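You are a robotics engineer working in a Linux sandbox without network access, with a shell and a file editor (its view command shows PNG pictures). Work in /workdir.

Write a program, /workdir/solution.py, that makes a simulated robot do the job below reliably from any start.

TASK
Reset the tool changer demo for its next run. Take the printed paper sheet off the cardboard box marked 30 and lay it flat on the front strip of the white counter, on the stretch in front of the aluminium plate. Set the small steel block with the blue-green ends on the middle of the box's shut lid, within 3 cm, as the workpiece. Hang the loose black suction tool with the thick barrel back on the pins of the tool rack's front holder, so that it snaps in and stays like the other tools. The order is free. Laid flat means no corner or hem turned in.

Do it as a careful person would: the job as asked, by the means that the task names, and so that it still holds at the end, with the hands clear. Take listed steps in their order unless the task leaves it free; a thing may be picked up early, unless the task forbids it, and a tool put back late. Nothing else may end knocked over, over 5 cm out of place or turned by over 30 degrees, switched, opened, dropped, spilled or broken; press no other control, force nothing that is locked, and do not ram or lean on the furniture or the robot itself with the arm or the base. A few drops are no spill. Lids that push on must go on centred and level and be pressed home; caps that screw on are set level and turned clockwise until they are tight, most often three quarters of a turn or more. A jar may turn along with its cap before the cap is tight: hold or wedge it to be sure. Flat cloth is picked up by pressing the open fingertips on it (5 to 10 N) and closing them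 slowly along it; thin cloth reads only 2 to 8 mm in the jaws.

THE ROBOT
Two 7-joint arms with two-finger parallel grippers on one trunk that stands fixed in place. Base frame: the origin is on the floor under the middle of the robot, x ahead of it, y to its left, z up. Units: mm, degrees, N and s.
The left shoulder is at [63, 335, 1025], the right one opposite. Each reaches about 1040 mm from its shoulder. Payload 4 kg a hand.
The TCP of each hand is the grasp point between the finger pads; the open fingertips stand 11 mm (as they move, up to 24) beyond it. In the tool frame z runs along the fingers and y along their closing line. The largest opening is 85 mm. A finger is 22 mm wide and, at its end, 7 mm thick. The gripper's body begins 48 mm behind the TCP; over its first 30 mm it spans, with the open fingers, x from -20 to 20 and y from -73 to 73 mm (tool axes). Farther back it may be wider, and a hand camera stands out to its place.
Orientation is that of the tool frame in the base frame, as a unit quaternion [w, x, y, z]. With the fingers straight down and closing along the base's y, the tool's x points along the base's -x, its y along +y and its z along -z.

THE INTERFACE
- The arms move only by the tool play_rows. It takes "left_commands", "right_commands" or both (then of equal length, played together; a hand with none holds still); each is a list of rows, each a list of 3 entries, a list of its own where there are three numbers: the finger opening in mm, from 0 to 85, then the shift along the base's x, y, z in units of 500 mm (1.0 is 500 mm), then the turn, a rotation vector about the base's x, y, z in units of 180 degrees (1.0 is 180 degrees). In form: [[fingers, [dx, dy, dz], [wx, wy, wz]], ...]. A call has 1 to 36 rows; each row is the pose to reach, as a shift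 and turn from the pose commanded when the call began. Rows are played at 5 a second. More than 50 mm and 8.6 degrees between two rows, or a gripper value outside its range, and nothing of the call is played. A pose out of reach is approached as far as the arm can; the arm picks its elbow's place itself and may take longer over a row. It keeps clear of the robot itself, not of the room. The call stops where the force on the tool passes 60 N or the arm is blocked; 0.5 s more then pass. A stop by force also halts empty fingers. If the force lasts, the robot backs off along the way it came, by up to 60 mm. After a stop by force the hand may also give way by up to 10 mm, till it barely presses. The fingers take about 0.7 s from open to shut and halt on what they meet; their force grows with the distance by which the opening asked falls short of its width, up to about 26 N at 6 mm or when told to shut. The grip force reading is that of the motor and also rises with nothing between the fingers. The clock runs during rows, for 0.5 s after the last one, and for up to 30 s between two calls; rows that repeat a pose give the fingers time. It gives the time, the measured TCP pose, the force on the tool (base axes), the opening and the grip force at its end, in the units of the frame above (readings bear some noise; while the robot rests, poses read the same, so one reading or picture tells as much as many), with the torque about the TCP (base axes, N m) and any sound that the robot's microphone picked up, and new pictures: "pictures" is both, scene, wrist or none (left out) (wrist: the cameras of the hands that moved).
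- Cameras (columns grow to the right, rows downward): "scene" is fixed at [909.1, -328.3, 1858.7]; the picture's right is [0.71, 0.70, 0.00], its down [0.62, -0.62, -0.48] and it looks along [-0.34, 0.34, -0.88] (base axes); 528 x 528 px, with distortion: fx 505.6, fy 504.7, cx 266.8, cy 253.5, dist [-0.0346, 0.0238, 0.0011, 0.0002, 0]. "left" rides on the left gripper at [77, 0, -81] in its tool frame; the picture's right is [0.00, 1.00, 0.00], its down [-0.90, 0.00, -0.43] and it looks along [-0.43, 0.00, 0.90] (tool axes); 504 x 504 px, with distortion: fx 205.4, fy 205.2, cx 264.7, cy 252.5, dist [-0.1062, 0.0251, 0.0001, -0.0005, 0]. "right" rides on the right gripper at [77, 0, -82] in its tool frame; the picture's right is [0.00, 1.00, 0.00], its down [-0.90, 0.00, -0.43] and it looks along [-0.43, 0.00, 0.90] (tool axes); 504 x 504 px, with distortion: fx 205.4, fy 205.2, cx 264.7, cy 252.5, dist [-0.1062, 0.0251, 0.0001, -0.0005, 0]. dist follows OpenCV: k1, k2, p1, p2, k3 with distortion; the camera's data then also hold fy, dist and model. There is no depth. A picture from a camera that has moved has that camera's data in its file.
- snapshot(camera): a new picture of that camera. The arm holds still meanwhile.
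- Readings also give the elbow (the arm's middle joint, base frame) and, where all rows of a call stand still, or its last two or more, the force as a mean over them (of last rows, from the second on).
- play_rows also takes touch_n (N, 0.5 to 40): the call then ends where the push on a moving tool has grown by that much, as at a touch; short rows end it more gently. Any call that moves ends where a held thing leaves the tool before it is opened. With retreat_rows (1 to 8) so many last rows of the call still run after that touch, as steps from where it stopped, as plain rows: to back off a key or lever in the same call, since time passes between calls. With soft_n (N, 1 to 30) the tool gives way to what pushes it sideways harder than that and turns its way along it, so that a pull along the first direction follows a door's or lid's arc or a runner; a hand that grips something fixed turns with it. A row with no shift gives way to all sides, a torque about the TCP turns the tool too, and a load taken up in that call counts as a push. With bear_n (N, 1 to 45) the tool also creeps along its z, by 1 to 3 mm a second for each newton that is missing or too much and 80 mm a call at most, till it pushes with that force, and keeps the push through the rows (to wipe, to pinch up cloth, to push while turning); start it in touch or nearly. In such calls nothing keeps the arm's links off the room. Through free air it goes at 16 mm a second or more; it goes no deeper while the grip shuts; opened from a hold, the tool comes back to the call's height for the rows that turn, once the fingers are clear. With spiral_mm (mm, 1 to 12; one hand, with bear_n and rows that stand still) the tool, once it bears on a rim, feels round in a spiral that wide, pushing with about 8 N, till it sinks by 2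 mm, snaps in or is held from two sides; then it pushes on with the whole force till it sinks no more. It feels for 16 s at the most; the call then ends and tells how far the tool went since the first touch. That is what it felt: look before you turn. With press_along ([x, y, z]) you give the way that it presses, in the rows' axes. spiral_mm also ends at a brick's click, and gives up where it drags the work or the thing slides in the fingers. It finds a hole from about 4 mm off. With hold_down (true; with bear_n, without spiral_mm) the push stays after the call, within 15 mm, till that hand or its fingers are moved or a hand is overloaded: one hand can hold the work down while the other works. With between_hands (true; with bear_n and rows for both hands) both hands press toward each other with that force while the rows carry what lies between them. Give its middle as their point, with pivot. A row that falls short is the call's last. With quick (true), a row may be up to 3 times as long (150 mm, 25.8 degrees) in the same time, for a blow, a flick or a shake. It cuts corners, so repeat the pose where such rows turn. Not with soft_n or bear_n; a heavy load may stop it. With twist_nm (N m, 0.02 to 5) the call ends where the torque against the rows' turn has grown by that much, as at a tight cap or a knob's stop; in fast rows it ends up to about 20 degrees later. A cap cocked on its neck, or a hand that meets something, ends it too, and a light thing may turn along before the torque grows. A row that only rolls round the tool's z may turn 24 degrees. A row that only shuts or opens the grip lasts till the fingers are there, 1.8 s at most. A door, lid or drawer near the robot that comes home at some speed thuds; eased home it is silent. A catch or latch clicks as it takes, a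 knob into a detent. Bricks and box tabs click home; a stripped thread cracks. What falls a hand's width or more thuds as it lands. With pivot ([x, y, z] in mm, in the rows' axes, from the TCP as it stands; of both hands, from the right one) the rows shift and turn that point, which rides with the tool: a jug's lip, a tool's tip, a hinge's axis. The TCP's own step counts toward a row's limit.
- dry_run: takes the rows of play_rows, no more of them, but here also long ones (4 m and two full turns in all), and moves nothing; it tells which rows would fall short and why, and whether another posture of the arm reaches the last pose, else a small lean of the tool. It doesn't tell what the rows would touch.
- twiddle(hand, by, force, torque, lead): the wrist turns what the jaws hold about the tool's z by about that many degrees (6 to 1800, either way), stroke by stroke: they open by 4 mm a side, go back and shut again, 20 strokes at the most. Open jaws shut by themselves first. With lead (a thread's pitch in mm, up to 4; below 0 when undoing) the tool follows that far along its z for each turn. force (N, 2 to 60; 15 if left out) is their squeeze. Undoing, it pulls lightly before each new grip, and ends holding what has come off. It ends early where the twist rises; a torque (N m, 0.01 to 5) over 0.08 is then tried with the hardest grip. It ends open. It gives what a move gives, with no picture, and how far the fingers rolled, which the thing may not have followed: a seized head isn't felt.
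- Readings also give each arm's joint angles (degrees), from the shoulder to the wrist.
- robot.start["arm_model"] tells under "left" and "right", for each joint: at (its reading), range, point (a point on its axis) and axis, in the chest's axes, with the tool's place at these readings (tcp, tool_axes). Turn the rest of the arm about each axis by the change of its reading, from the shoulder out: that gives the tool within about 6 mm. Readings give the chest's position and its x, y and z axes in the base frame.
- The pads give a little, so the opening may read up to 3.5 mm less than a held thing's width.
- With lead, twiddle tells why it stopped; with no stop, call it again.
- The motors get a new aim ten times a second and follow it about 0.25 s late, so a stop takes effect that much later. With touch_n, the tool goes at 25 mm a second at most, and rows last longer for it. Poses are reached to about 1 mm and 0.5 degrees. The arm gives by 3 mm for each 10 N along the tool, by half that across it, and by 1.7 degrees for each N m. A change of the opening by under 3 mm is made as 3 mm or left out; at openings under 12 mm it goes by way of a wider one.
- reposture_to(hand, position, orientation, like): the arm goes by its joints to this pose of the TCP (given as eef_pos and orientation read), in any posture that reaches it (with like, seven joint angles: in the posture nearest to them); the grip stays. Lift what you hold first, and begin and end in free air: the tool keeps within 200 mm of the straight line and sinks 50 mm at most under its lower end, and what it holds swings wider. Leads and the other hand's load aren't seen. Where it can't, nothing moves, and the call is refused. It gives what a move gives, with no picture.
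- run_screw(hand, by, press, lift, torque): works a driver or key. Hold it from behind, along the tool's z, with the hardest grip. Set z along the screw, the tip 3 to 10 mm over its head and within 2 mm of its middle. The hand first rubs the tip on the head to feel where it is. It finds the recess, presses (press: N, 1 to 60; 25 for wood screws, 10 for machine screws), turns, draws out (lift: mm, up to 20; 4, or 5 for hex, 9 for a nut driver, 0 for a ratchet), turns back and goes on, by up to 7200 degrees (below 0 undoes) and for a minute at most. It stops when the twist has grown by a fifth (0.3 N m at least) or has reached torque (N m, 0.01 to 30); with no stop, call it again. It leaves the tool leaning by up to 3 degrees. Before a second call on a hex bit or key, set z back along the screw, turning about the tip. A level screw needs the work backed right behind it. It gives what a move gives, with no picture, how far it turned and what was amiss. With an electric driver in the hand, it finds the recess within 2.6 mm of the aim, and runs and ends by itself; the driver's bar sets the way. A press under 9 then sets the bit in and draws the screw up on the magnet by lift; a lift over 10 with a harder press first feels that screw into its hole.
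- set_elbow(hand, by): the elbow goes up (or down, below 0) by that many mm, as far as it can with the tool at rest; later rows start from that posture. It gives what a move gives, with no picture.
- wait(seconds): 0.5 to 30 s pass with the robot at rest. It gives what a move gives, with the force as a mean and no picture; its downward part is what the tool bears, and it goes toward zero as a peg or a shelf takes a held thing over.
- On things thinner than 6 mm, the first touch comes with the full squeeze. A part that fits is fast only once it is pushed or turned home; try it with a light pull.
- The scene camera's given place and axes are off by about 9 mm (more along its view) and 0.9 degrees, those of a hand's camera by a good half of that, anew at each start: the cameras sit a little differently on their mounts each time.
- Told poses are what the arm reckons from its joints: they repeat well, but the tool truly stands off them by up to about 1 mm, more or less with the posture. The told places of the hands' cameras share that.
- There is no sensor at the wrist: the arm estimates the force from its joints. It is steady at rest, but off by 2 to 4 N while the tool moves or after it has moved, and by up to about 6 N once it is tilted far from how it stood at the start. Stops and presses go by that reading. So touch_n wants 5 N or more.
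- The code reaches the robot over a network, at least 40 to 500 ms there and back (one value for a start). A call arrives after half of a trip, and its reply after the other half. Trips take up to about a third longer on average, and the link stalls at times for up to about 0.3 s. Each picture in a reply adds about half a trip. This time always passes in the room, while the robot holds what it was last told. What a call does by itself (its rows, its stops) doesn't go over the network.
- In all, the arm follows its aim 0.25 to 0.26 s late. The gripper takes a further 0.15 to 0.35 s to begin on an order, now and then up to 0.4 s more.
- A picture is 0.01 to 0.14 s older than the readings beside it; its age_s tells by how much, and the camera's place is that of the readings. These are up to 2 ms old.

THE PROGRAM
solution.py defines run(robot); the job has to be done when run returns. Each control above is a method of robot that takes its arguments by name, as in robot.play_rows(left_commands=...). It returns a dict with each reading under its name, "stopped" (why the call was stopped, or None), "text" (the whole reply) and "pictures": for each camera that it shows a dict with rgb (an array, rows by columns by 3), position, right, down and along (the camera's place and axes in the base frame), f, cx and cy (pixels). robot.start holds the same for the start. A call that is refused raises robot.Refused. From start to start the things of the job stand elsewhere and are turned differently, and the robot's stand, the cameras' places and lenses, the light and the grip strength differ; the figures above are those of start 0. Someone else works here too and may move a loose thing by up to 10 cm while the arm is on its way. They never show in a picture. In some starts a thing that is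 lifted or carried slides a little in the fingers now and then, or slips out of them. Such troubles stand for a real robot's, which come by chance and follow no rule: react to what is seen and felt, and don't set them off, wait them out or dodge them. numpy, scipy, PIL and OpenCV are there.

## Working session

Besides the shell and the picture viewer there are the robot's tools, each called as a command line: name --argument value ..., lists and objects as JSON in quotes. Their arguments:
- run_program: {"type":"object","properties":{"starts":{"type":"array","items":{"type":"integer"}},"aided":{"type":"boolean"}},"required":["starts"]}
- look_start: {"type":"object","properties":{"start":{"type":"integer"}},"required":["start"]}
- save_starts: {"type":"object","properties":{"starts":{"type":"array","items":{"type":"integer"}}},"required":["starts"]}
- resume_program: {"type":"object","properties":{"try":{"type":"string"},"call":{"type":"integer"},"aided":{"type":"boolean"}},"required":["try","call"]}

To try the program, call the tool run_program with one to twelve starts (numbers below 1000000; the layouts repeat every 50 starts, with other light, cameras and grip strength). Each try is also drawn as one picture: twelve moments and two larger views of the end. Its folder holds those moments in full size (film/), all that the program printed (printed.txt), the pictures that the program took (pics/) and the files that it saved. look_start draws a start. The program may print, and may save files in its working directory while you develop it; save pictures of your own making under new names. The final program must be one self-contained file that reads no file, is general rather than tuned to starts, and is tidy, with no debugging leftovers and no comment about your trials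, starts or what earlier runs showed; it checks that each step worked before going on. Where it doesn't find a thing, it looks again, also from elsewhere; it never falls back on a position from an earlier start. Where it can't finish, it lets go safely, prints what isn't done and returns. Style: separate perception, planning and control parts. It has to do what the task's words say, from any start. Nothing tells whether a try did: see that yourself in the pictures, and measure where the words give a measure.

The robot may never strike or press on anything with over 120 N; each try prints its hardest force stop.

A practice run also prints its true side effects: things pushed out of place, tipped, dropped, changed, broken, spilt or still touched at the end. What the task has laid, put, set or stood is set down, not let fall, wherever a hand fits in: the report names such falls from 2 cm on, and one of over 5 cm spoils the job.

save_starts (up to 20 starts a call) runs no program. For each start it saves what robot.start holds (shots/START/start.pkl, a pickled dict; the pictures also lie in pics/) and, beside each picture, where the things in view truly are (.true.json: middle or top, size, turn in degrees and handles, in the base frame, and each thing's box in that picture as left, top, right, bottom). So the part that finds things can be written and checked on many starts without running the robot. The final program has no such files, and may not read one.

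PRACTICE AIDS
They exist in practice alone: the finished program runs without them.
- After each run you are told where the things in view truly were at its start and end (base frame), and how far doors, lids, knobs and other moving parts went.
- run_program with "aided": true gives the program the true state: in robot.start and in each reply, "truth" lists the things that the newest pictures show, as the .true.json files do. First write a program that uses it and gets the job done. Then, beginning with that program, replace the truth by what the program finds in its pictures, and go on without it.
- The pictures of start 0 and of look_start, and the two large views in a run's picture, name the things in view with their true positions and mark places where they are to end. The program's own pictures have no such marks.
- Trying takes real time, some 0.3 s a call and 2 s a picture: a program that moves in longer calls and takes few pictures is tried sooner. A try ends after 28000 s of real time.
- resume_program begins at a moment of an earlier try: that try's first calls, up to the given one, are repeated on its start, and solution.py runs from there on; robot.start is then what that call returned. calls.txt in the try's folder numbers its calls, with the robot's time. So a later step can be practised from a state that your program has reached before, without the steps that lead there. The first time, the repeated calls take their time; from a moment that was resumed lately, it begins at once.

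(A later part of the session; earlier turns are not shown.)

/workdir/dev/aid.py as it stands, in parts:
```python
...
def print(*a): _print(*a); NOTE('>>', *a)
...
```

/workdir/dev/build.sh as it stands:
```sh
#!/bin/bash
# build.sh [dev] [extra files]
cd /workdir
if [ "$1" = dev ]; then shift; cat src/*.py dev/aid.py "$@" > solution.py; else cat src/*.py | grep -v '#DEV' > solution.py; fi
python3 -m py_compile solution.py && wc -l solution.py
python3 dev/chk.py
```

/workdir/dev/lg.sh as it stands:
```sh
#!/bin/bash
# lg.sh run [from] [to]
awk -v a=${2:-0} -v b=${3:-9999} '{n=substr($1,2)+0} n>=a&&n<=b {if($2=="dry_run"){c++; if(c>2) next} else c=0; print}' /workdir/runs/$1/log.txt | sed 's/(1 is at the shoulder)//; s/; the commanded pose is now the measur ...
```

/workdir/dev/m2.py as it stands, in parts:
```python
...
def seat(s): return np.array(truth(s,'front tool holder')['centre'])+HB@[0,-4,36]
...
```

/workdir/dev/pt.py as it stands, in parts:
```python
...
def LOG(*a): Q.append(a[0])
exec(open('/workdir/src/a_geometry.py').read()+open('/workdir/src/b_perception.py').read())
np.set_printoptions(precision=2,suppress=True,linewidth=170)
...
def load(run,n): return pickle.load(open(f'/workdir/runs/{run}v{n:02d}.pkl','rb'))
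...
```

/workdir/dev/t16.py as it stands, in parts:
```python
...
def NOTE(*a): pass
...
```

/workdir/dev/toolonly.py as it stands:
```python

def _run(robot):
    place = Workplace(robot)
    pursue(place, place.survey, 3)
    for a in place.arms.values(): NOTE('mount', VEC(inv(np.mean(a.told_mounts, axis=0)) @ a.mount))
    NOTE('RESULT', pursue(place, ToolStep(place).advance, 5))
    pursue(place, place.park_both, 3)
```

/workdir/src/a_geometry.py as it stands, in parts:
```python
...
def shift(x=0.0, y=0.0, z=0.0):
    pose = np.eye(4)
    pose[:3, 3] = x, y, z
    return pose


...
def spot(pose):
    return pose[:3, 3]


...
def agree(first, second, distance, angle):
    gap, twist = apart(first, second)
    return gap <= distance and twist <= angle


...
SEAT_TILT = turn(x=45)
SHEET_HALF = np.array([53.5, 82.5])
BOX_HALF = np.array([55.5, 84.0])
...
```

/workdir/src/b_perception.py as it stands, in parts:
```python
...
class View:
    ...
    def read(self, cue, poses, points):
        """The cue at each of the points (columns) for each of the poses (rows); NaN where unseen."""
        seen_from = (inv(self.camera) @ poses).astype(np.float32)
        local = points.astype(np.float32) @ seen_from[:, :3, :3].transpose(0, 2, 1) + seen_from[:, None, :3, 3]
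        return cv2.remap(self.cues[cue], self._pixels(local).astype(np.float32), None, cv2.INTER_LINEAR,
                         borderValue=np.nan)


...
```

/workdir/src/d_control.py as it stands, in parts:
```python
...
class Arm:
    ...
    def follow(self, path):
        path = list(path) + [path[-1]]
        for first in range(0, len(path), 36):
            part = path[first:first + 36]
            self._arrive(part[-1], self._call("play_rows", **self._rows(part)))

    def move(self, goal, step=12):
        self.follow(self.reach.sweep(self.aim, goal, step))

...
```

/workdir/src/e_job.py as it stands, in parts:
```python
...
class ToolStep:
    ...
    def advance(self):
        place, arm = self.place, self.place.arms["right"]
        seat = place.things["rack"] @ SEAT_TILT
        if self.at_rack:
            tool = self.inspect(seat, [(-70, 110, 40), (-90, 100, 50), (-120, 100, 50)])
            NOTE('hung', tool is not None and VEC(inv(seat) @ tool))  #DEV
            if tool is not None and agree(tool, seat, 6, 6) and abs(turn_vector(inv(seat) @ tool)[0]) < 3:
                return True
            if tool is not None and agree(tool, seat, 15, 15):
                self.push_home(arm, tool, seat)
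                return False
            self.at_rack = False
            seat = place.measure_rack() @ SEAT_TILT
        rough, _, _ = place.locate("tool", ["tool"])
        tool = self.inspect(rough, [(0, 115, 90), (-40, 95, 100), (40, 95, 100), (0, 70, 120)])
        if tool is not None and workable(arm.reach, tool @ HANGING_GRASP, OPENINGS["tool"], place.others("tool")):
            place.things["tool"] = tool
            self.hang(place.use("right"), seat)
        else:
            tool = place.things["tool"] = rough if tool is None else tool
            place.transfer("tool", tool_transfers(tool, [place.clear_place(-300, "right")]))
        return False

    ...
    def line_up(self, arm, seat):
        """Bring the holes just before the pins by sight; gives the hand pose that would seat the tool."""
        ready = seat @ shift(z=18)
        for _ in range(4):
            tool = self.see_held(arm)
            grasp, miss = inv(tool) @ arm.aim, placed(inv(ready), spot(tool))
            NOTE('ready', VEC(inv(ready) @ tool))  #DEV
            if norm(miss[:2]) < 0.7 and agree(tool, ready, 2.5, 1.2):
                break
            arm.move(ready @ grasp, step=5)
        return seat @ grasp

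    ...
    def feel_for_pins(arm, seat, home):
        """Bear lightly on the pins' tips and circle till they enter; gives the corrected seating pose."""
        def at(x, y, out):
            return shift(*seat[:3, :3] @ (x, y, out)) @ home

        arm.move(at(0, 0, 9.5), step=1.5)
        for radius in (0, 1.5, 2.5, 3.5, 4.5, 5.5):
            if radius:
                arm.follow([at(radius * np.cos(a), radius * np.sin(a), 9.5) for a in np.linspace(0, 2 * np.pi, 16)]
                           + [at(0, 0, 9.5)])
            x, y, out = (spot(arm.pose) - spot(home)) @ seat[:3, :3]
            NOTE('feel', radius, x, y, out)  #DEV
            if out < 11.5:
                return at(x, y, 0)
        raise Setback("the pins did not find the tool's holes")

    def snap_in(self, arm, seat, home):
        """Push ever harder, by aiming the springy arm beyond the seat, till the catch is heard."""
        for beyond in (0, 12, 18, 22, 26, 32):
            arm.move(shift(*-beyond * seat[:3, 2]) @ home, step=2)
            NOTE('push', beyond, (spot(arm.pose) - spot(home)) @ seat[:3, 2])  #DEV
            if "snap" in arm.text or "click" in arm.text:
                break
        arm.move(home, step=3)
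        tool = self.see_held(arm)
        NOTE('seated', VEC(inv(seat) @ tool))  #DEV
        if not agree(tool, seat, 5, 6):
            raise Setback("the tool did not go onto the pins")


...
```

```bash
cd /workdir && dev/lg.sh 040_start3014 0 9999 | head -130; ls runs/040_start3014 | head -60
```

```text
[10] see rack pic 3 [0.6, -0.01, 0.55, 0.08, 0.55] [ 773.7 -87.6 1028. ] yaw -4.20 err [ 0.7 2.4 -0. ] (87.0, 45)
[10] see tool pic 3 [0.63] [ 669.6 -265.4 874. ] yaw -185.70 roll -0.00 pitch 0.00 err [-0.4 0.6 0. ] (-90.0, 1)
[10] see block pic 3 [0.73] [622.6 40.8 859. ] yaw -12.59 err [-1.4 -0.2 0. ] (168.0, 0)
[10] see sheet pic 3 [0.65] [745.6 96.1 918. ] yaw 0.37 err [0.6 1.1 0. ] 
[10] see box pic 3 [0.65] [745.6 96.1 918. ] yaw 0.37 err [-0.4 1.1 0. ] (-90.0, None)
[15] see rack pic 4 [0.77] [ 762.9 -98.7 1028. ] yaw 4.19 err [-10.1 -8.7 -0. ] (87.0, 45)
[18] see rack pic 5 [0.67] [ 771.6 -90. 1028. ] yaw -3.56 err [-1.4 0. -0. ] (87.0, 45)
[21] see rack pic 6 [0.85] [ 773.9 -91.4 1025.4] yaw -3.46 err [ 0.9 -1.4 -2.6] (87.0, 45)
[24] see rack pic 7 [0.74] [ 773.7 -91.5 1025.5] yaw -3.51 err [ 0.7 -1.5 -2.5] (87.0, 45)
[27] edge 0.91 [369.2 -35.6 850. 0. 0. 0.1]
[27] mount [ 0.1 1.6 -4.7 -0.2 0.5 0.6]
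[27] mount [-2.1 4.7 5. 0.2 0.3 0.2]
[30] see tool pic 9 [0.81] [ 669.4 -264.2 874. ] yaw -182.98 roll -0.00 pitch 0.00 err [-0.6 1.8 0. ] (-90.0, 1)
[33] see tool pic 10 [0.73] [ 670. -267.6 878. ] yaw -179.93 roll 0.16 pitch -1.04 err [ 0. -1.6 4. ] (-90.0, 1)
[34] transfer -8.53 right [ -1.5 -52. 8.2 -8. -8. 89.7] [ 500.2 -217.8 874. -0.9 10.1 10.5]
[37] there tool 0.78 1.53 0.98
[38] in 0.65 0.28
[39] grip 47.20
[48] down 879.16
[59] see tool pic 12 [0.83] [ 506.2 -252.7 874. ] yaw 11.03 roll -0.00 pitch 0.00 err [-0.8 -0.7 0. ] (100.0, 11)
[62] see tool pic 13 [0.73] [ 506.1 -251.9 874.5] yaw 9.78 roll 11.53 pitch -0.25 err [-0.9 0.1 0.5] (100.0, 11)
[65] there tool 0.65 4.02 2.29
[66] in 0.38 0.34
[67] grip 46.70
[69] see tool pic 15 [0.68] [ 505.7 -252.6 890.1] yaw 10.09 roll 10.90 pitch 0.07 err [-0.3 -0.6 2.1] (100.0, 11)
[69] in hand [-0.5 -0.3 1.1 0. -0.5 0. ]
[71] see tool pic 16 [0.64] [ 767.9 -173.7 1051.6] yaw -2.98 roll -0.79 pitch 45.17 err [-0.1 -2.7 4.6] (87.0, 45)
[71] in hand [-0.6 0. 1.4 0.3 -0.4 0.2]
[71] ready [-1. -0.9 22.9 0.2 -0.4 0.4]
[73] see tool pic 17 [0.63] [ 769.4 -157.4 1037.9] yaw -3.58 roll -0.16 pitch 44.92 err [-0.6 -3.4 4.9] (87.0, 45)
[73] in hand [-0.7 -0.1 1.3 0.2 -0.4 0.1]
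[73] ready [-0.3 1. 1.4 -0.1 -0.2 -0. ]
[75] see tool pic 18 [0.63] [ 769.4 -157.6 1037.9] yaw -3.96 roll 0.51 pitch 45.34 err [-0.6 -3.6 4.9] (86.0, 45)
[75] in hand [-0.5 -0.2 1.6 0.2 -0.3 0.2]
[75] ready [-0. 0.8 1.8 0.3 0.2 -0.3]
[77] see tool pic 19 [0.63] [ 769.9 -157.8 1037.4] yaw -2.73 roll -0.64 pitch 45.22 err [-0.1 -3.8 4.4] (88.0, 45)
[77] in hand [-0.6 -0.5 1.2 0.3 -0.3 0.1]
[77] ready [-0.1 0.4 1.5 0.2 -0.1 0.5]
[78] force 19.68
[78] feel 0 -0.59 1.37 23.17
[79] force 18.94
[79] feel 1.50 -0.56 0.31 22.67
[80] force 17.87
[80] feel 2.50 -0.15 -0.95 21.81
[81] force 18.20
[81] feel 3.50 0.07 -1.71 21.44
[82] force 17.18
[82] feel 4.50 0.70 -3.03 20.78
[83] force 15.41
[83] feel 5.50 0.70 -3.88 19.79
[84] >> Setback: the pins did not find the tool's holes.
[88] down 890.85
[99] see tool None pic 20 [0.24]
[99] hung False
[102] see rack pic 21 [0.76] [ 762.2 -103.3 1028. ] yaw 6.56 err [-10.8 -13.3 -0. ] (87.0, 45)
[105] see rack pic 22 [0.72] [ 772.6 -90.4 1028. ] yaw -3.64 err [-0.4 -0.4 -0. ] (87.0, 45)
[108] see rack pic 23 [0.78] [ 773.4 -91.1 1027.3] yaw -3.55 err [ 0.4 -1.1 -0.7] (87.0, 45)
[111] see rack pic 24 [0.68] [ 773.3 -91.2 1027.1] yaw -3.65 err [ 0.3 -1.2 -0.9] (87.0, 45)
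[114] see tool pic 25 [0.84] [ 507.2 -249.9 874. ] yaw 12.73 roll -0.00 pitch 0.00 err [-0.8 -0.9 0. ] (103.0, 11)
[117] see tool pic 26 [0.72] [ 507.2 -249.4 874.3] yaw 12.19 roll 11.54 pitch -0.15 err [-0.8 -0.4 0.3] (103.0, 11)
[120] there tool 0.66 3.79 0.79
[121] in 0.29 0.10
[122] grip 46.70
[124] see tool pic 28 [0.67] [ 507.2 -249.8 890.8] yaw 12.73 roll 10.84 pitch 0.18 err [ 0.2 -0.8 1.8] (103.0, 10)
[124] in hand [-0.5 -0.5 1.3 -0. -0.7 0.5]
[126] see tool pic 29 [0.65] [ 767.6 -172.9 1054.2] yaw -2.94 roll -1.25 pitch 45.15 err [-0.4 -2.9 4.2] (87.0, 45)
[126] in hand [-0.8 -0. 2.2 0.2 -0.8 0.5]
[126] ready [-0.9 0.2 23.2 0.2 -0.8 0.5]
[128] see tool pic 30 [0.64] [ 769.2 -157.4 1037.8] yaw -3.56 roll -0.28 pitch 44.92 err [-0.8 -3.4 4.8] (87.0, 45)
[128] in hand [-1.1 0.3 1.4 0. -0.7 0.4]
[128] ready [ 0. -0.4 0.4 -0.1 -0.2 0.1]
[129] feel 0 0.19 -0.86 18.49
[130] feel 1.50 0.28 -0.65 18.56
[131] feel 2.50 0.38 -0.64 18.41
[132] feel 3.50 0.27 -0.58 18.35
[133] feel 4.50 0.28 -0.79 18.28
[134] feel 5.50 1.53 -1.51 18.58
[135] >> Setback: the pins did not find the tool's holes.
[144] down 880.03
[155] see tool None pic 31 [0.31]
[155] hung False
[158] see rack pic 32 [0.78] [ 757.3 -107.1 1028. ] yaw 9.88 err [-15.7 -17.1 -0. ] (87.0, 45)
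[161] see rack pic 33 [0.67] [ 772.7 -90.5 1028. ] yaw -3.68 err [-0.3 -0.5 -0. ] (87.0, 45)
[164] see rack pic 34 [0.73] [ 773.1 -91. 1027.7] yaw -3.60 err [ 0.1 -1. -0.3] (87.0, 45)
[167] see rack pic 35 [0.65] [ 773.1 -91. 1027.5] yaw -3.55 err [ 0.1 -1. -0.5] (87.0, 45)
[170] see tool pic 36 [0.84] [ 508.4 -251.1 874. ] yaw 14.42 roll -0.00 pitch 0.00 err [-1.6 -1.1 0. ] (103.0, 11)
[173] see tool pic 37 [0.73] [ 508.3 -250.1 873.6] yaw 12.45 roll 11.86 pitch -0.02 err [-1.7 -0.1 -0.4] (103.0, 11)
[176] there tool 0.64 4.37 0.80
[177] in 0.40 0.14
[178] grip 47.20
[180] see tool pic 39 [0.68] [ 508.7 -250.4 889.7] yaw 13.35 roll 11.83 pitch 0.24 err [-0.3 -0.4 1.7] (104.0, 11)
[180] in hand [-0.7 -1. 1.3 -0.2 0.1 1. ]
[182] see tool pic 40 [0.65] [ 767.8 -173.4 1054. ] yaw -2.19 roll -0.79 pitch 44.98 err [-0.2 -3.4 4. ] (88.0, 44)
[182] in hand [-0.8 -0.7 1.4 0.1 -0. 1.2]
[182] ready [-0.8 -0.7 23.1 -0. 0.2 1. ]
[184] see tool pic 41 [0.63] [ 769.2 -157.1 1038.3] yaw -3.53 roll -0.31 pitch 44.98 err [ 0.2 -3.1 4.3] (87.0, 45)
[184] in hand [-0.9 -0.4 1.3 -0.2 0.2 1. ]
[184] ready [ 0.1 -0.1 0.4 -0. -0.3 0. ]
[185] feel 0 0.61 -0.40 18.51
[186] feel 1.50 0.61 -0.55 18.37
[187] feel 2.50 0.61 -0.62 18.44
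[188] feel 3.50 0.61 -0.76 18.30
[189] feel 4.50 0.18 1.50 8.40
[190] push 0 5.71
[191] play_rows heard: snap
[191] force 22.75
[191] push 12 4.36
[193] see tool pic 42 [0.64] [ 770.1 -145.3 1030.2] yaw -2.86 roll 0.36 pitch 45.63 err [ 0.1 -3.3 4.2] (87.0, 45)
[193] in hand [-1.3 -0.7 1.9 1. 0.6 1. ]
[193] seated [0.1 2.5 4.7 0.6 0.9 0.5]
[194] play_rows heard: pop
[194] >> Setback: the tool did not go onto the pins.
[206] down 873.59
[217] see tool None pic 43 [0.27]
[217] hung False
[220] see rack pic 44 [0.78] [ 757.3 -106.6 1028. ] yaw 9.68 err [-15.7 -16.6 -0. ] (87.0, 45)
[223] see rack pic 45 [0.68] [ 772.4 -90.1 1028. ] yaw -3.54 err [-0.6 -0.1 -0. ] (87.0, 45)
[226] see rack pic 46 [0.72] [ 773.3 -91. 1027.5] yaw -3.49 err [ 0.3 -1. -0.5] (87.0, 45)
[229] see rack pic 47 [0.64] [ 773.3 -91. 1027.3] yaw -3.60 err [ 0.3 -1. -0.7] (87.0, 45)
[232] see tool pic 48 [0.84] [ 507. -250.4 874. ] yaw 13.56 roll -0.00 pitch 0.00 err [-2. -0.4 0. ] (103.0, 11)
[235] see tool pic 49 [0.73] [ 507.7 -250.1 874.2] yaw 12.63 roll 11.54 pitch -0.18 err [-1.3 -0.1 0.2] (103.0, 11)
[238] there tool 0.65 3.84 0.90
[239] in 0.22 0.29
[240] grip 47.20
[242] see tool pic 51 [0.68] [ 507.8 -250.9 890.3] yaw 13.15 roll 11.34 pitch 0.10 err [-0.2 0.1 2.3] (103.0, 11)
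[242] in hand [-0.7 -0.6 1.2 -0.1 -0. 0.7]
[244] see tool pic 52 [0.66] [ 768.2 -172.3 1052.4] yaw -1.22 roll -2.60 pitch 47.45 err [ 0.2 -3.3 4.4] (89.0, 47)
[244] in hand [-0.8 -0.4 1.9 2.6 -0.8 1.6]
[244] ready [-0.9 -0.9 22.8 2.5 -0.9 1.6]
[246] see tool pic 53 [0.64] [ 769.1 -156.8 1038.4] yaw -3.32 roll -0.14 pitch 44.79 err [ 0.1 -2.8 4.4] (87.0, 44)
calls.txt
film
film.png
joints.txt
log.txt
pics
printed.txt
solution.py
v00.pkl
v01.pkl
v02.pkl
v03.pkl
v04.pkl
v05.pkl
v06.pkl
v07.pkl
v08.pkl
v09.pkl
v10.pkl
v11.pkl
v12.pkl
v13.pkl
v14.pkl
v15.pkl
v16.pkl
v17.pkl
v18.pkl
v19.pkl
v20.pkl
v21.pkl
v22.pkl
v23.pkl
v24.pkl
v25.pkl
v26.pkl
v27.pkl
v28.pkl
v29.pkl
v30.pkl
v31.pkl
v32.pkl
v33.pkl
v34.pkl
v35.pkl
v36.pkl
v37.pkl
v38.pkl
v39.pkl
v40.pkl
v41.pkl
v42.pkl
v43.pkl
v44.pkl
v45.pkl
v46.pkl
v47.pkl
v48.pkl
v49.pkl
v50.pkl
v51.pkl
```

```bash
cd /workdir && for r in runs/02[3-9]_* runs/03[0-3]_*; do [ -f $r/log.txt ] && { echo "== $r"; grep -E "feel|seated|hung" $r/log.txt | head -6 | tr '\n' ';' | cut -c1-330; echo; }; done 2>/dev/null | head -100
```

```text
== runs/023_start0
[187] feel 0 0.12 0.18 9.17;[192] seated [-0.2  0.9  1.5 -0.4  1.1  0.2];

== runs/023_start32
[190] feel 0 -0.01 -0.40 15.53;[191] feel 1.20 0.19 -0.39 15.52;[192] feel 2.20 -0.49 -0.63 9.11;[197] seated [-0.3  0.4  1.  -0.2  1.   0.2];

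== runs/023_start37
[207] feel 0 -0.16 0.07 14.98;[208] feel 1.20 0.04 0.01 15.04;[209] feel 2.20 0.04 0.08 15.11;[210] feel 3.20 -0.73 -0.52 8.49;[214] seated [-0.7  0.   1.3 -0.1  0.8  0. ];

== runs/023_start43
[156] feel 0 0.15 0.05 9.41;[160] seated [-0.4  0.4  1.1 -0.2  0.9  1. ];

== runs/023_start9
[235] feel 0 -0.60 -0.14 9.11;[239] seated [-0.8  1.   0.9 -0.2  1.1  0.5];

== runs/024_start1
[189] feel 0 -0.49 -0.03 15.53;[190] feel 1.50 -0.09 0.06 15.59;[191] feel 2.50 0.72 -0.12 15.62;[192] feel 3.50 -1.34 0.58 8.28;[197] seated [-1.2  1.1  1.6  0.1  1.1  0.6];[234] seated [-1.2  1.3  1.9  0.1  0.8  0.1];

== runs/024_start18
[173] feel 0 0.57 0.38 15.06;[174] feel 1.50 0.99 0.04 15.11;[175] feel 2.50 -0.13 0.78 8.86;[180] seated [-0.7  1.3  0.9 -0.2  1.5  0.5];

== runs/024_start21
[206] feel 0 -0.06 -0.62 9.03;[211] seated [-0.6 -0.3  1.8 -0.5  1.  -0.3];

== runs/024_start27
[182] feel 0 -0.03 -0.44 14.15;[183] feel 1.50 0.45 0.15 14.27;[184] feel 2.50 0.14 -0.28 9.05;[188] seated [ 0.1  0.2  0.7 -0.5  1.1 -0.3];

== runs/024_start6
[206] feel 0 -0.14 -0.25 9.15;[211] seated [-0.2 -0.6  1.4 -0.2  1.2  0.6];

== runs/024_start9
[548] feel 0 -0.12 -0.27 13.98;[549] feel 1.50 -0.10 -0.84 9.31;[554] seated [-0.5  0.5  0.7 -0.1  1.   0.1];

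== runs/025_start0

== runs/025_start1

== runs/025_start21

== runs/025_start27

== runs/026_start13
[162] feel 0 0.65 -0.13 14.59;[163] feel 1.50 -0.03 -1.08 9.31;[168] seated [-0.6 -1.4  0.4 -0.2  1.4  0.3];[177] hung [-1.3  1.2  1.   0.3  0.3  0.1];[190] hung [-1.4  1.3  1.   0.6  0.3  0.1];

== runs/026_start14
[264] feel 0 -0.66 -0.26 9.48;[268] seated [-0.4  0.   1.7 -0.4  0.9  0.5];[278] hung [-1.7  1.8  1.4  0.8  1.1 -0.4];[293] hung [-1.6  1.8  1.4  0.6  0.8 -0.3];

== runs/026_start20
[189] feel 0 0.46 -0.07 14.15;[190] feel 1.50 0.32 0.77 14.16;[191] feel 2.50 -0.79 0.31 6.28;[196] seated [-1.5  0.4  0.1  0.4  0.5  1.1];[206] hung [-1.9  2.2  1.7  0.6  0.5  0.1];[219] hung [-2.   2.3  1.6  0.7  0.3  0.2];

== runs/026_start28
[190] feel 0 -0.01 0.04 15.68;[191] feel 1.50 0.29 0.19 15.81;[192] feel 2.50 -0.29 0.17 8.89;[197] seated [-0.8  0.5  1.1  0.   1.4  0.4];[207] hung [-2.1  2.   1.8  0.8  0.3 -0. ];[222] hung [-1.6  1.9  1.8  0.8  0.4  0. ];

== runs/026_start34
[164] feel 0 0.26 -0.41 14.87;[165] feel 1.50 0.66 -0.32 14.93;[166] feel 2.50 0.06 -0.90 9.43;[171] seated [-0.4 -0.3  1.5 -0.3  0.8  0.6];[181] hung [-1.3  1.6  1.5  0.9  0.5  0.2];[196] hung [-1.3  1.2  1.3  0.8  0.2 -0.1];

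== runs/026_start48
[163] feel 0 -0.28 -0.64 15.61;[164] feel 1.50 0.91 -0.09 15.77;[165] feel 2.50 1.29 0.77 16.04;[166] feel 3.50 -0.39 0.07 8.82;[171] seated [-0.4  0.5  1.7 -0.   0.2  0.2];[181] hung [-1.3  1.7  1.7  0.7  0.5  0.4];

== runs/026_start59
[164] feel 0 0.04 -0.00 9.23;[169] seated [-0.3 -0.3  1.1 -0.4  0.5  0.7];[179] hung [-1.7  1.9  1.4  0.6  0.1 -0.1];[194] hung [-1.6  1.9  1.5  0.7 -0.2 -0.1];

== runs/026_start9
[159] feel 0 0.33 0.00 14.34;[160] feel 1.50 0.03 -0.15 9.26;[165] seated [-0.8  0.6  0.8 -0.3  0.4  0.1];[175] hung [-1.6  2.   1.5  0.8  0.6 -0.7];[190] hung [-2.   1.9  1.5  0.8  0.6 -1.1];

== runs/028_start1006
[202] feel 0 0.45 0.27 16.31;[203] feel 1.50 0.33 0.62 16.25;[204] feel 2.50 -0.87 2.07 8.02;[209] seated [-0.7  2.3  1.9 -0.1  1.4  0.3];[218] hung [-1.5  3.1  1.5  0.7  1.1 -0.7];[233] hung [-1.8  2.5  1.8  0.7  1.  -0.9];

== runs/028_start1008
[162] feel 0 0.34 -0.01 15.08;[163] feel 1.50 0.24 -0.08 15.02;[164] feel 2.50 -0.48 1.02 8.39;[169] seated [-0.9  1.3  1.2 -0.   1.1  0.2];[179] hung [-2.1  2.5  1.8  0.6  0.7 -0.8];[192] hung [-1.9  2.5  1.6  0.6  0.7 -0.8];

== runs/028_start1009
[162] feel 0 -0.53 -0.43 9.06;[167] seated [-0.1 -0.5  1.  -0.2  1.   0.4];[177] hung [-1.5  1.6  1.3  0.7  0.8 -0.2];[190] hung [-1.6  1.6  1.5  0.9  0.9  0. ];

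== runs/028_start1016
[304] feel 0 1.01 -0.60 15.18;[305] feel 1.50 0.50 -0.47 15.06;[306] feel 2.50 -0.04 -0.63 9.00;[310] seated [-0.6  0.1  1.  -0.4  0.9  0.6];[320] hung [-1.8  1.4  1.2  0.1  0.4 -0.2];[460] hung [-1.9  1.9  1.3  0.4  0.6 -0.5];

== runs/028_start15
[160] feel 0 -0.13 -0.16 14.91;[161] feel 1.50 0.06 0.06 14.97;[162] feel 2.50 -0.12 0.05 8.19;[166] seated [-0.3  0.2  0.7  0.2  1.2  0.1];[176] hung [-1.6  1.8  1.7  0.8  0.6 -0.6];[189] hung [-1.5  1.6  1.4  0.9  0.4 -0.4];

== runs/028_start42
[218] feel 0 -0.52 0.06 9.32;[223] seated [-0.7  0.3  1.6 -0.1  0.9  1. ];[233] hung [-1.6  1.5  1.3  0.7  0.5 -0.3];[246] hung [-1.7  1.9  1.4  0.7  0.3 -0.3];

== runs/029_start1000
[419] feel 0 -0.97 1.08 9.37;[423] seated [-0.8  1.1  1.7 -0.5  0.5  0.4];[433] hung [-2.2  2.4  1.8  0.5  0.3 -1.1];[450] hung [-1.9  2.3  1.8  0.6  0.4 -0.9];

== runs/029_start1001
[296] feel 0 0.56 0.13 9.90;[300] seated [-0.2 -0.3  0.8  0.3  1.2  1.4];[310] hung [-1.3  1.6  1.3  0.7  0.   1. ];[325] hung [-1.4  1.7  1.4  0.7  0.   0.8];

== runs/029_start1002

== runs/029_start1003
[294] feel 0 0.95 -0.69 9.72;[299] seated [-0.6  0.4  2.1 -0.3  0.4  1.1];[309] hung [-1.5  1.4  1.3  0.9  1.  -0. ];[324] hung [-1.6  1.3  1.7  1.   0.6 -0.1];

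== runs/030_start1004
[269] feel 0 -1.41 0.71 10.25;[274] seated [-0.5  1.   1.3 -0.1  0.4 -0.3];[284] hung [-1.9  2.   1.6  0.9  0.2 -0.8];[299] hung [-2.1  2.4  1.6  0.9 -0.2 -1. ];

== runs/030_start1005
[299] feel 0 -0.00 -0.39 14.76;[300] feel 1.50 0.20 -0.38 14.75;[301] feel 2.50 -0.53 -0.69 8.69;[306] seated [-0.8  0.4  1.9 -0.3  0.5  0.1];[315] hung [-1.5  2.   1.7  0.7  0.1 -0.6];[330] hung [-1.6  1.8  1.7  0.7  0.3 -0.3];
```

```bash
cd /workdir; for r in runs/026_* runs/028_* runs/029_* runs/030_* runs/040_*; do [ -f $r/log.txt ] && { echo "== $r"; grep -B1 "in hand" $r/log.txt | grep "see tool" | sed 's/.*err//' | sed -n '1p;3p' | tr '\n' ';'; grep "see rack" $r/log.txt | sed -n 5p | sed 's/.*err/rack/'| tr '\n' ';'; grep -m1 "feel 0" $r/log.txt; }; done 2>/dev/null | paste - - | sed 's/  */ /g'
```

```text
== runs/026_start13	 [-0.4 -0.7 0.4] (93.0, 12); [-1. -0.8 -1. ] (88.0, 45);rack [ 0.3 1.1 -0.6] (87.0, 45);[162] feel 0 0.65 -0.13 14.59
== runs/026_start14	 [-0.3 -0.8 1.5] (101.0, 11); [-1. -0.6 0.9] (88.0, 45);rack [ 0.2 1.1 -0.7] (87.0, 45);[264] feel 0 -0.66 -0.26 9.48
== runs/026_start20	 [-1.3 -1.3 1.6] (105.0, 12); [-1. 0. 1.1] (87.0, 45);rack [ 0.2 -0. 0.4] (87.0, 45);[189] feel 0 0.46 -0.07 14.15
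== runs/026_start28	 [-0.7 -0.3 0.4] (105.0, 11); [-1.6 0.2 0.5] (87.0, 45);rack [-0. 1. -0.4] (87.0, 45);[190] feel 0 -0.01 0.04 15.68
== runs/026_start34	 [ 0.4 -0.9 1.3] (97.0, 11); [ 0.1 -0.5 0.3] (87.0, 45);rack [0.1 1.4 0.3] (87.0, 45);[164] feel 0 0.26 -0.41 14.87
== runs/026_start48	 [-1.1 0.3 1.4] (106.0, 12); [-0.6 0.1 1.9] (89.0, 47);rack [ 0.1 1.4 -0.2] (87.0, 45);[163] feel 0 -0.28 -0.64 15.61
== runs/026_start59	 [-0.3 -0.7 0.9] (99.0, 11); [-0.8 -0.5 0.8] (87.0, 45);rack [ 0.3 0.9 -0.3] (87.0, 45);[164] feel 0 0.04 -0.00 9.23
== runs/026_start9	 [-0.7 -0.6 1.7] (100.0, 11); [-0.6 -0.2 0.8] (88.0, 45);rack [-0.1 0.7 -0.3] (87.0, 45);[159] feel 0 0.33 0.00 14.34
== runs/028_start1006	 [-0.5 -0.4 1.8] (98.0, 11); [-1.8 -1. 0.9] (87.0, 45);rack [-0.3 -0.9 -2.1] (87.0, 45);[202] feel 0 0.45 0.27 16.31
== runs/028_start1008	 [-0.8 -0.4 -0.2] (99.0, 11); [-1.6 1.3 -0.3] (87.0, 45);rack [-0.4 1.1 -2.6] (87.0, 45);[162] feel 0 0.34 -0.01 15.08
== runs/028_start1009	 [ 0.5 -0.1 0.9] (100.0, 11); [-0.6 -1.1 1. ] (88.0, 45);rack [0.2 0.8 0.1] (87.0, 45);[162] feel 0 -0.53 -0.43 9.06
== runs/028_start1016	 [-0.2 -0.3 0.3] (107.0, 11); [-1.4 -0.4 -0.3] (88.0, 45);rack [-0.2 1.5 -2.1] (87.0, 45);[304] feel 0 1.01 -0.60 15.18
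== runs/028_start15	 [-0.6 -0.2 0.8] (95.0, 11); [-0.9 0.2 0.7] (88.0, 45);rack [-0.1 0.7 -0.4] (87.0, 45);[160] feel 0 -0.13 -0.16 14.91
== runs/028_start42	 [-0.3 -0.5 1.5] (98.0, 11); [-0.8 -0.7 1.4] (87.0, 45);rack [-0. 1.2 -0.5] (87.0, 45);[218] feel 0 -0.52 0.06 9.32
== runs/029_start1000	 [-1.4 0.3 0.8] (105.0, 11); [-1.1 0.4 1.2] (90.0, 50);rack [-0.2 1.3 -1.3] (87.0, 45);[419] feel 0 -0.97 1.08 9.37
== runs/029_start1001	 [0.4 0.1 0.6] (104.0, 11); [-0.3 -0.2 0.9] (85.0, 46);rack [-0.1 1.6 0. ] (87.0, 45);[296] feel 0 0.56 0.13 9.90
== runs/029_start1002	 [ 1.3 -0.2 0.8] (99.0, 11);rack [0.7 1.9 0.4] (87.0, 45);== runs/029_start1003
 [-0.4 0.2 1.1] (99.0, 11); [-1.9 -0.5 0.9] (92.0, 53);rack [-0.2 1.8 -1.1] (87.0, 45);[294] feel 0 0.95 -0.69 9.72	== runs/030_start1004
 [0.3 0.7 2.2] (104.0, 11); [-0.6 1.2 3.2] (87.0, 45);rack [0.1 1.7 1.1] (87.0, 45);[269] feel 0 -1.41 0.71 10.25	== runs/030_start1005
 [-1.2 -0.6 0.8] (106.0, 10); [-0.8 -0.9 1.7] (88.0, 45);rack [ 0.2 0.7 -0.3] (87.0, 45);[299] feel 0 -0.00 -0.39 14.76	== runs/030_start1007
 [ 0.6 -0.7 0.6] (101.0, 11); [-0.1 0.2 -0.3] (87.0, 46);rack [ 0.2 1.2 -0.7] (87.0, 45);[252] feel 0 0.19 -0.09 15.68	== runs/040_start3014
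 [-0.3 -0.6 2.1] (100.0, 11); [-0.6 -3.4 4.9] (87.0, 45);rack [ 0.7 -1.5 -2.5] (87.0, 45);[78] feel 0 -0.59 1.37 23.17	
```

```bash
cd /workdir && python3 - <<'E'
import pickle,cv2,numpy as np
ims=[]
for n in (2,3,41,42):
    d=pickle.load(open(f'runs/040_start3014/v{n:02d}.pkl','rb'))
    p=d['picture']; print({k:(np.round(v,3) if k!='rgb' and not isinstance(v,str) else None) for k,v in p.items()}) if n==2 else None
    ims.append(cv2.resize(p['rgb'][150:504,50:480,::-1],None,fx=1.8,fy=1.8,interpolation=cv2.INTER_CUBIC))
cv2.imwrite('/tmp/a.png',np.vstack([np.hstack(ims[:2]),np.hstack(ims[2:])]))
E
```

```text
{'position': array([ 275.5, -130.6, 1279. ]), 'right': array([-0.001,  1.   ,  0.002]), 'down': array([0.903, 0.   , 0.431]), 'along': array([ 0.431,  0.002, -0.903]), 'f': np.float64(205.4), 'cx': np.float64(264.7), 'cy': np.float64(252.5), 'fy': np.float64(205.2), 'dist': array([-0.106,  0.025,  0.   , -0.   ,  0.   ]), 'model': None, 'age_s': np.float64(0.024), 'rgb': None}
```

View /tmp/a.png

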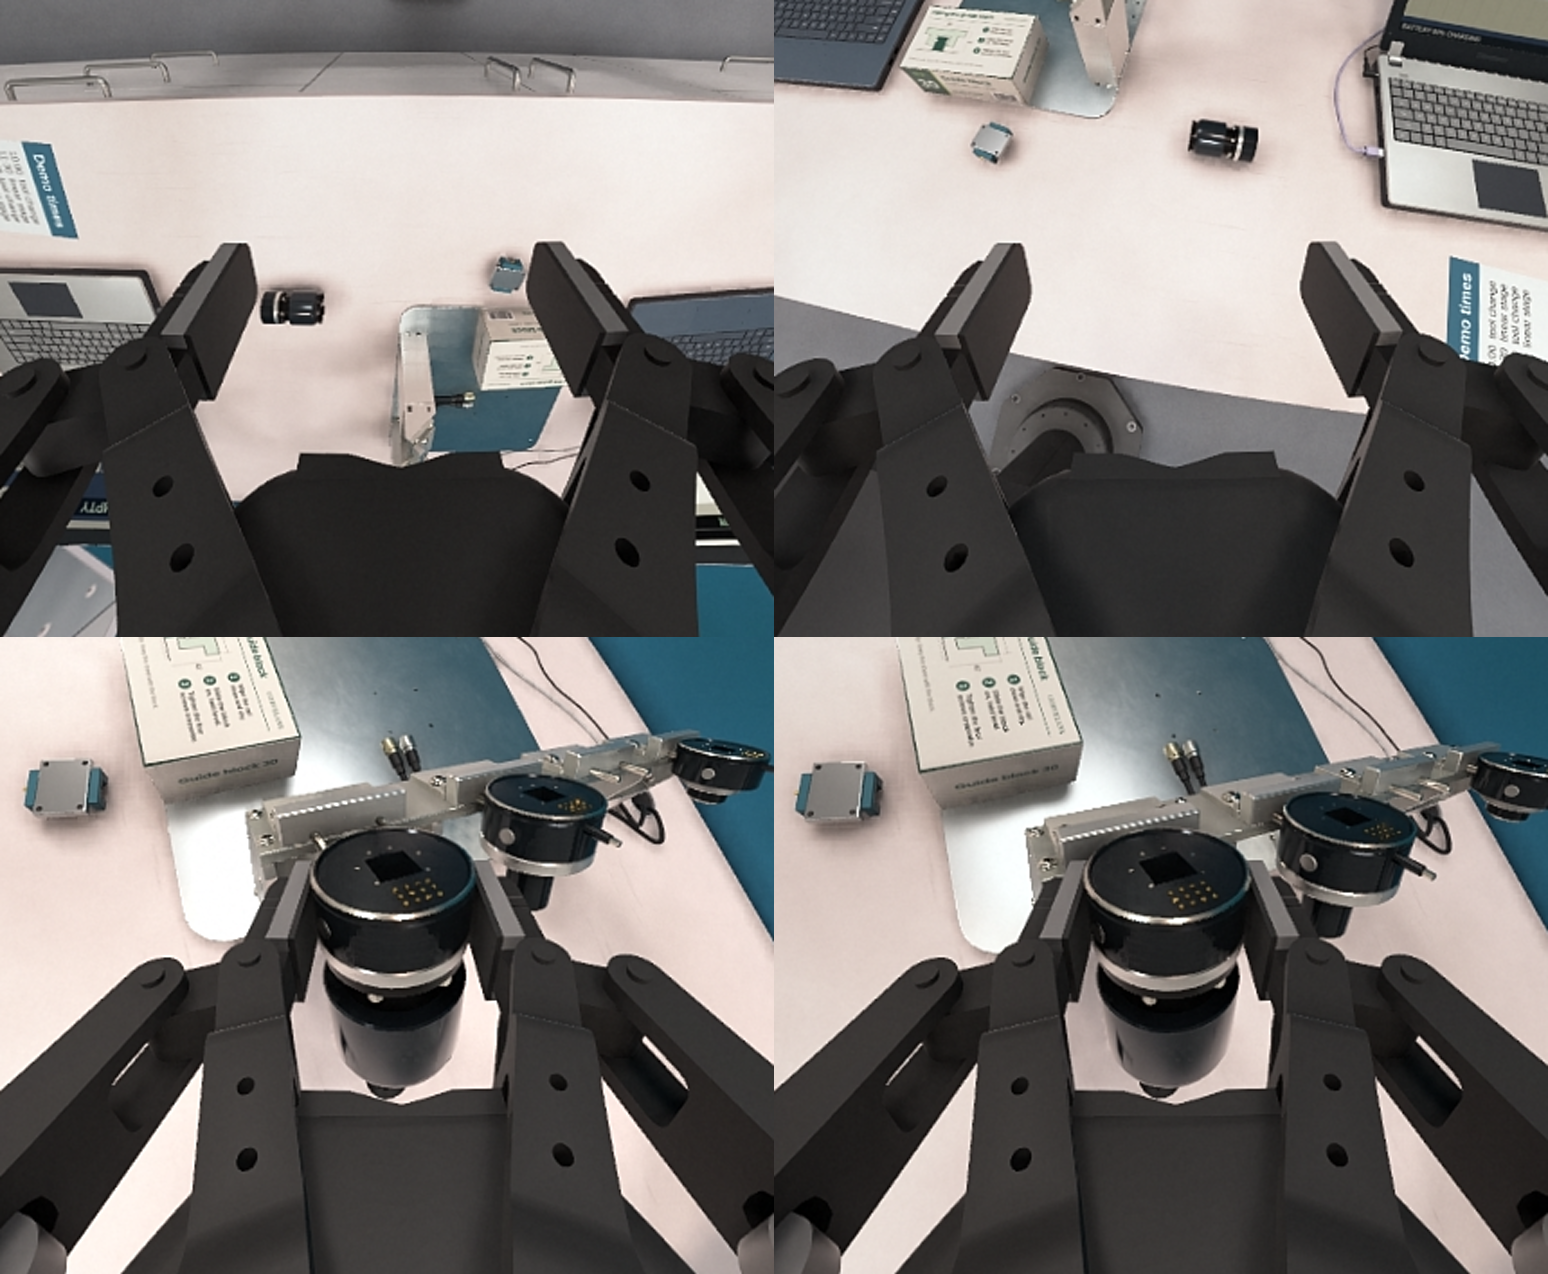

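```bash
cd /workdir && cat dev/ed.py; for r in runs/02[3-9]_* runs/03[0-3]_*; do [ -f $r/log.txt ] && echo "$(grep -c seated $r/log.txt):$(grep -c 'heard: snap' $r/log.txt):$(grep push $r/log.txt | tail -1 | cut -d' ' -f3)"; done | sort | uniq -c
cat > /tmp/e.py <<'E'
import re
p='/workdir/src/e_job.py'
s=open(p).read()
def r(a,b):
    global s
    assert s.count(a)==1,(a,s.count(a))
    s=s.replace(a,b)
r("ready = seat @ shift(z=18)","ready = seat @ shift(z=25)")
r('''        arm.move(at(0, 0, 9.5), step=1.5)
        for radius in (0, 1.5, 2.5, 3.5, 4.5, 5.5):
            if radius:
                arm.follow([at(radius * np.cos(a), radius * np.sin(a), 9.5) for a in np.linspace(0, 2 * np.pi, 16)]
                           + [at(0, 0, 9.5)])
            x, y, out = (spot(arm.pose) - spot(home)) @ seat[:3, :3]
            NOTE('feel', radius, x, y, out)  #DEV
            if out < 11.5:
                return at(x, y, 0)
''','''        def felt():
            return (spot(arm.pose) - spot(home)) @ seat[:3, :3]

        arm.move(at(0, 0, PIN_REACH - 5.5), step=1.5)
        tips = max(PIN_REACH, felt()[2])
        bearing = tips - 5.5
        for radius in (0, *np.arange(1.5, 7)):
            if radius:
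                arm.follow([at(radius * np.cos(a), radius * np.sin(a), bearing) for a in np.linspace(0, 2 * np.pi, 20)]
                           + [at(0, 0, bearing)])
            x, y, out = felt()
            NOTE('feel', radius, x, y, out)  #DEV
            if out < bearing + 2:
                return at(x, y, tips - PIN_REACH)
''')
r('''            if "snap" in arm.text or "click" in arm.text:
                break
''','''            caught = "snap" in arm.text or "click" in arm.text
            if caught:
                break
''')
r("if not agree(tool, seat, 5, 6):","if not agree(tool, seat, 12 if caught else 5, 6):")
r("agree(tool, seat, 6, 6) and abs","agree(tool, seat, 9, 6) and abs")
open(p,'w').write(s)
p='/workdir/src/a_geometry.py'
s=open(p).read()
r("SHEET_HALF = ","PIN_REACH = 15.0  # how far from its seat the tool meets the tips of the pins\nSHEET_HALF = ")
open(p,'w').write(s)
E
python3 /tmp/e.py && dev/build.sh dev dev/toolonly.py
```

```text
import re
class F:
    def __init__(s,n):
        import glob; s.p=glob.glob('/workdir/src/%s_*.py'%n)[0]; s.s=open(s.p).read()
    def save(s): open(s.p,'w').write(s.s)
    def fn(s,new):
        new=new.strip('\n'); m=re.match(r'( *)(def|class) (\w+)',new); ind=m.group(1)
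        hits=list(re.finditer(r'^%s(def|class) %s\b'%(ind,m.group(3)),s.s,re.M)); assert len(hits)==1,(m.group(3),len(hits))
        i=hits[0].start(); e=re.search(r'\n+(?= {0,%d}\S|\Z)'%len(ind),s.s[i:]); s.s=s.s[:i]+new+s.s[i+e.start():]; s.save()
    def r(s,a,b,n=1):
        assert s.s.count(a)==n,(a,s.s.count(a)); s.s=s.s.replace(a,b); s.save()
      9 0:0:
     10 1:1:12
     20 1:1:18
      2 1:1:22
      1 2:1:32
1535 solution.py
unused [] []
```

run_program --starts '[3014]' --aided true

```text
start 3014: the program ran to its end; ended at 200 s after 91 calls; force stops 0; side effects: none; picture: runs/041_start3014/film.png
truly, at the start (base frame, mm): printed paper sheet middle [745.0, 95.0, 918.0], its own corners [[691.0, 178.0, 918.0], [692.0, 13.0, 920.0], [799.0, 13.0, 918.0], [798.0, 178.0, 919.0]], 100% lying open; counter front strip top [505.0, 120.0, 850.0], turned -90.0 degrees; small sample block middle [624.0, 41.0, 859.0], turned 168.0 degrees; box top top [746.0, 95.0, 918.0], turned -90.0 degrees; front tool holder middle [773.0, -90.0, 1028.0], turned 87.0 degrees
truly, at the end (base frame, mm): printed paper sheet middle [745.0, 95.0, 918.0], its own corners [[691.0, 178.0, 918.0], [692.0, 13.0, 920.0], [799.0, 13.0, 918.0], [798.0, 178.0, 919.0]], 100% lying open; counter front strip top [505.0, 120.0, 850.0], turned -90.0 degrees; small sample block middle [624.0, 41.0, 859.0], turned 168.0 degrees; box top top [746.0, 95.0, 918.0], turned -90.0 degrees; front tool holder middle [773.0, -90.0, 1028.0], turned 87.0 degrees; grey laptop network plug middle [695.0, -477.0, 862.0], turned 1.0 degrees; demo flyer middle [485.0, -680.0, 850.0], its own corners [[400.0, -777.0, 850.0], [548.0, -792.0, 850.0], [570.0, -583.0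, 850.0], [422.0, -568.0, 850.0]], 100% lying open; grey laptop ctrl key middle [722.0, -512.0, 873.0], slid to -0.0 (shut 0.0, open 2.0)
truly, parts that move: white cardboard box lid turns from 0 (shut) to 165 (open) degrees: -0 at the start, -0 to -0 on the way, -0 at the end; grey laptop ctrl key slides from 0 (shut) to 2 (open) mm: -0 at the start, -0 to -0 on the way, -0 at the end; grey laptop caps key slides from 0 (shut) to 2 (open) mm: -0 at the start, -0 to -0 on the way, -0 at the end; grey laptop fn key slides from 0 (shut) to 2 (open) mm: -0 at the start, -0 to -0 on the way, -0 at the end; grey laptop shift key slides from 0 (shut) to 2 (open) mm: -0 at the start, -0 to -0 on the way, -0 at the end; grey laptop menu key slides from 0 (shut) to 2 (open) mm: -0 at the start, -0 to -0 on the way, -0 at the end; grey laptop tab key slides from 0 (shut) to 2 (open) mm: -0 at the start, -0 to -0 on the way, -0 at the end; grey laptop Z key slides from 0 (shut) to 2 (open) mm: -0 at the start, -0 to -0 on the way, -0 at the end
```

```bash
cd /workdir && dev/lg.sh 041_start3014 66 9999; cat dev/ends.py dev/sm.py
```

```text
[66] see tool pic 15 [0.68] [ 505. -249.2 890. ] yaw 10.78 roll 11.21 pitch 0.07 err [ 0. -0.2 2. ] (101.0, 11)
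[66] in hand [-0.7 -0.4 1.1 -0.1 -0.9 0.2]
[68] see tool pic 16 [0.67] [ 768.4 -171.5 1051.2] yaw -0.76 roll -3.34 pitch 48.62 err [ 0.4 -3.5 4.2] (89.0, 48)
[68] in hand [-0.7 -0.3 1.8 3.5 -1.2 1.7]
[68] ready [-1. -0.8 15.6 3.7 -1.2 1.9]
[70] see tool pic 17 [0.66] [ 768.9 -161.6 1042.7] yaw -4.03 roll -0.14 pitch 44.91 err [-0.1 -2.6 4.7] (86.0, 44)
[70] in hand [-0.7 -0.4 1.2 3.3 -1.4 1.4]
[70] ready [ 0.2 0.3 0.3 -0.1 -0.4 -0.3]
[71] feel 0 0.16 -0.55 18.08
[72] feel 1.50 0.25 -0.41 18.08
[73] feel 2.50 0.25 -0.33 18.01
[74] feel 3.50 0.29 -1.11 18.08
[75] feel 4.50 -0.19 2.34 10.95
[76] push 0 2.69
[77] play_rows heard: snap
[77] force 17.68
[77] push 12 1.34
[79] see tool pic 18 [0.65] [ 770.1 -145.2 1030.2] yaw -3.44 roll 0.55 pitch 45.26 err [ 0.1 -3.2 4.2] (87.0, 45)
[79] in hand [-0.7 -0.3 1.5 3.7 -0.7 1.9]
[79] seated [0.1 3.1 5. 0.3 0.7 0.1]
[89] see tool pic 19 [0.69] [ 768. -143. 1026.3] yaw -4.43 roll 2.15 pitch 46.13 err [-2. -1. 0.3] (87.0, 45)
[89] hung [-1.7 1.8 1.4 1.1 1.6 -0.5]
[89] RESULT True
[91] cpu 16.78
[91] final [240. 45. 68.] 920.00 1.00 [-122. -54. -59.] 0 [ -3. -52. -2.] 45
from PIL import Image, ImageDraw
import glob,os,sys
ds=sorted(glob.glob('runs/%s_start*'%sys.argv[1]))
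def sheet(pick,box,out):
    M=Image.new('RGB',(320*5,320*((len(ds)+4)//5)))
    for i,d in enumerate(ds):
        fs=sorted(glob.glob(d+'/pics/*.png'))
        t=Image.open(fs[pick]).convert('RGB').crop(box).resize((320,320),Image.LANCZOS)
        ImageDraw.Draw(t).text((5,5),d[-4:]+' '+os.path.basename(fs[pick]),fill=(255,0,0))
        M.paste(t,((i%5)*320,(i//5)*320))
    M.save(out)
sheet(-1,(110,110,410,410),'/tmp/m_tool.png')
sheet(-2,(165,150,365,350),'/tmp/m_block.png')
sheet(-3,(165,150,365,350),'/tmp/m_sheet.png')
import sys,re,glob
for f in sorted(glob.glob(f'/workdir/runs/{sys.argv[1]}*/log.txt')):
    o=[]
    for l in open(f):
        n,l=l.strip().split(' ',1); l=re.sub(' +',' ',l); w=l.split()
        if w[0]=='edge': o.append('edge %s %s'%(w[1],re.search(r'\[ ?([\d.]+)',l).group(1)))
        elif w[0] in('overhang','pinch'): o.append(w[0][:2]+w[1][:-1])
        elif w[0]=='transfer': o.append('T'+w[2][0]+w[1][:-3])
        elif w[0]=='grip': o.append('g'+w[1][:-1])
        elif w[0]=='down': o.append('dn'+w[1][:-3])
        elif w[0]=='feel' and float(w[4])<11.5: o.append('feel(%s)'%' '.join(x[:-1] for x in w[1:]))
        elif w[0]=='push': last=w[1]
        elif w[0]=='seated': o.append('push'+last+l[6:])
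        elif w[0]=='hung': o.append(l)
        elif w[0]=='final': o.append('\n     '+l)
        elif 'heard' in l: o.append(n+l.split('heard:')[1][:12])
        elif w[0]=='force' and float(w[1])>26: o.append(n+'F'+w[1])
        elif w[0]=='>>' and w[1]!='Done:': o.append(n+'<'+' '.join(w[2:]).replace('stopped in ','').replace('; the commanded pose is now the measured one','')[:70]+'>')
    print(f.split('/')[-2],' '.join(o))
```

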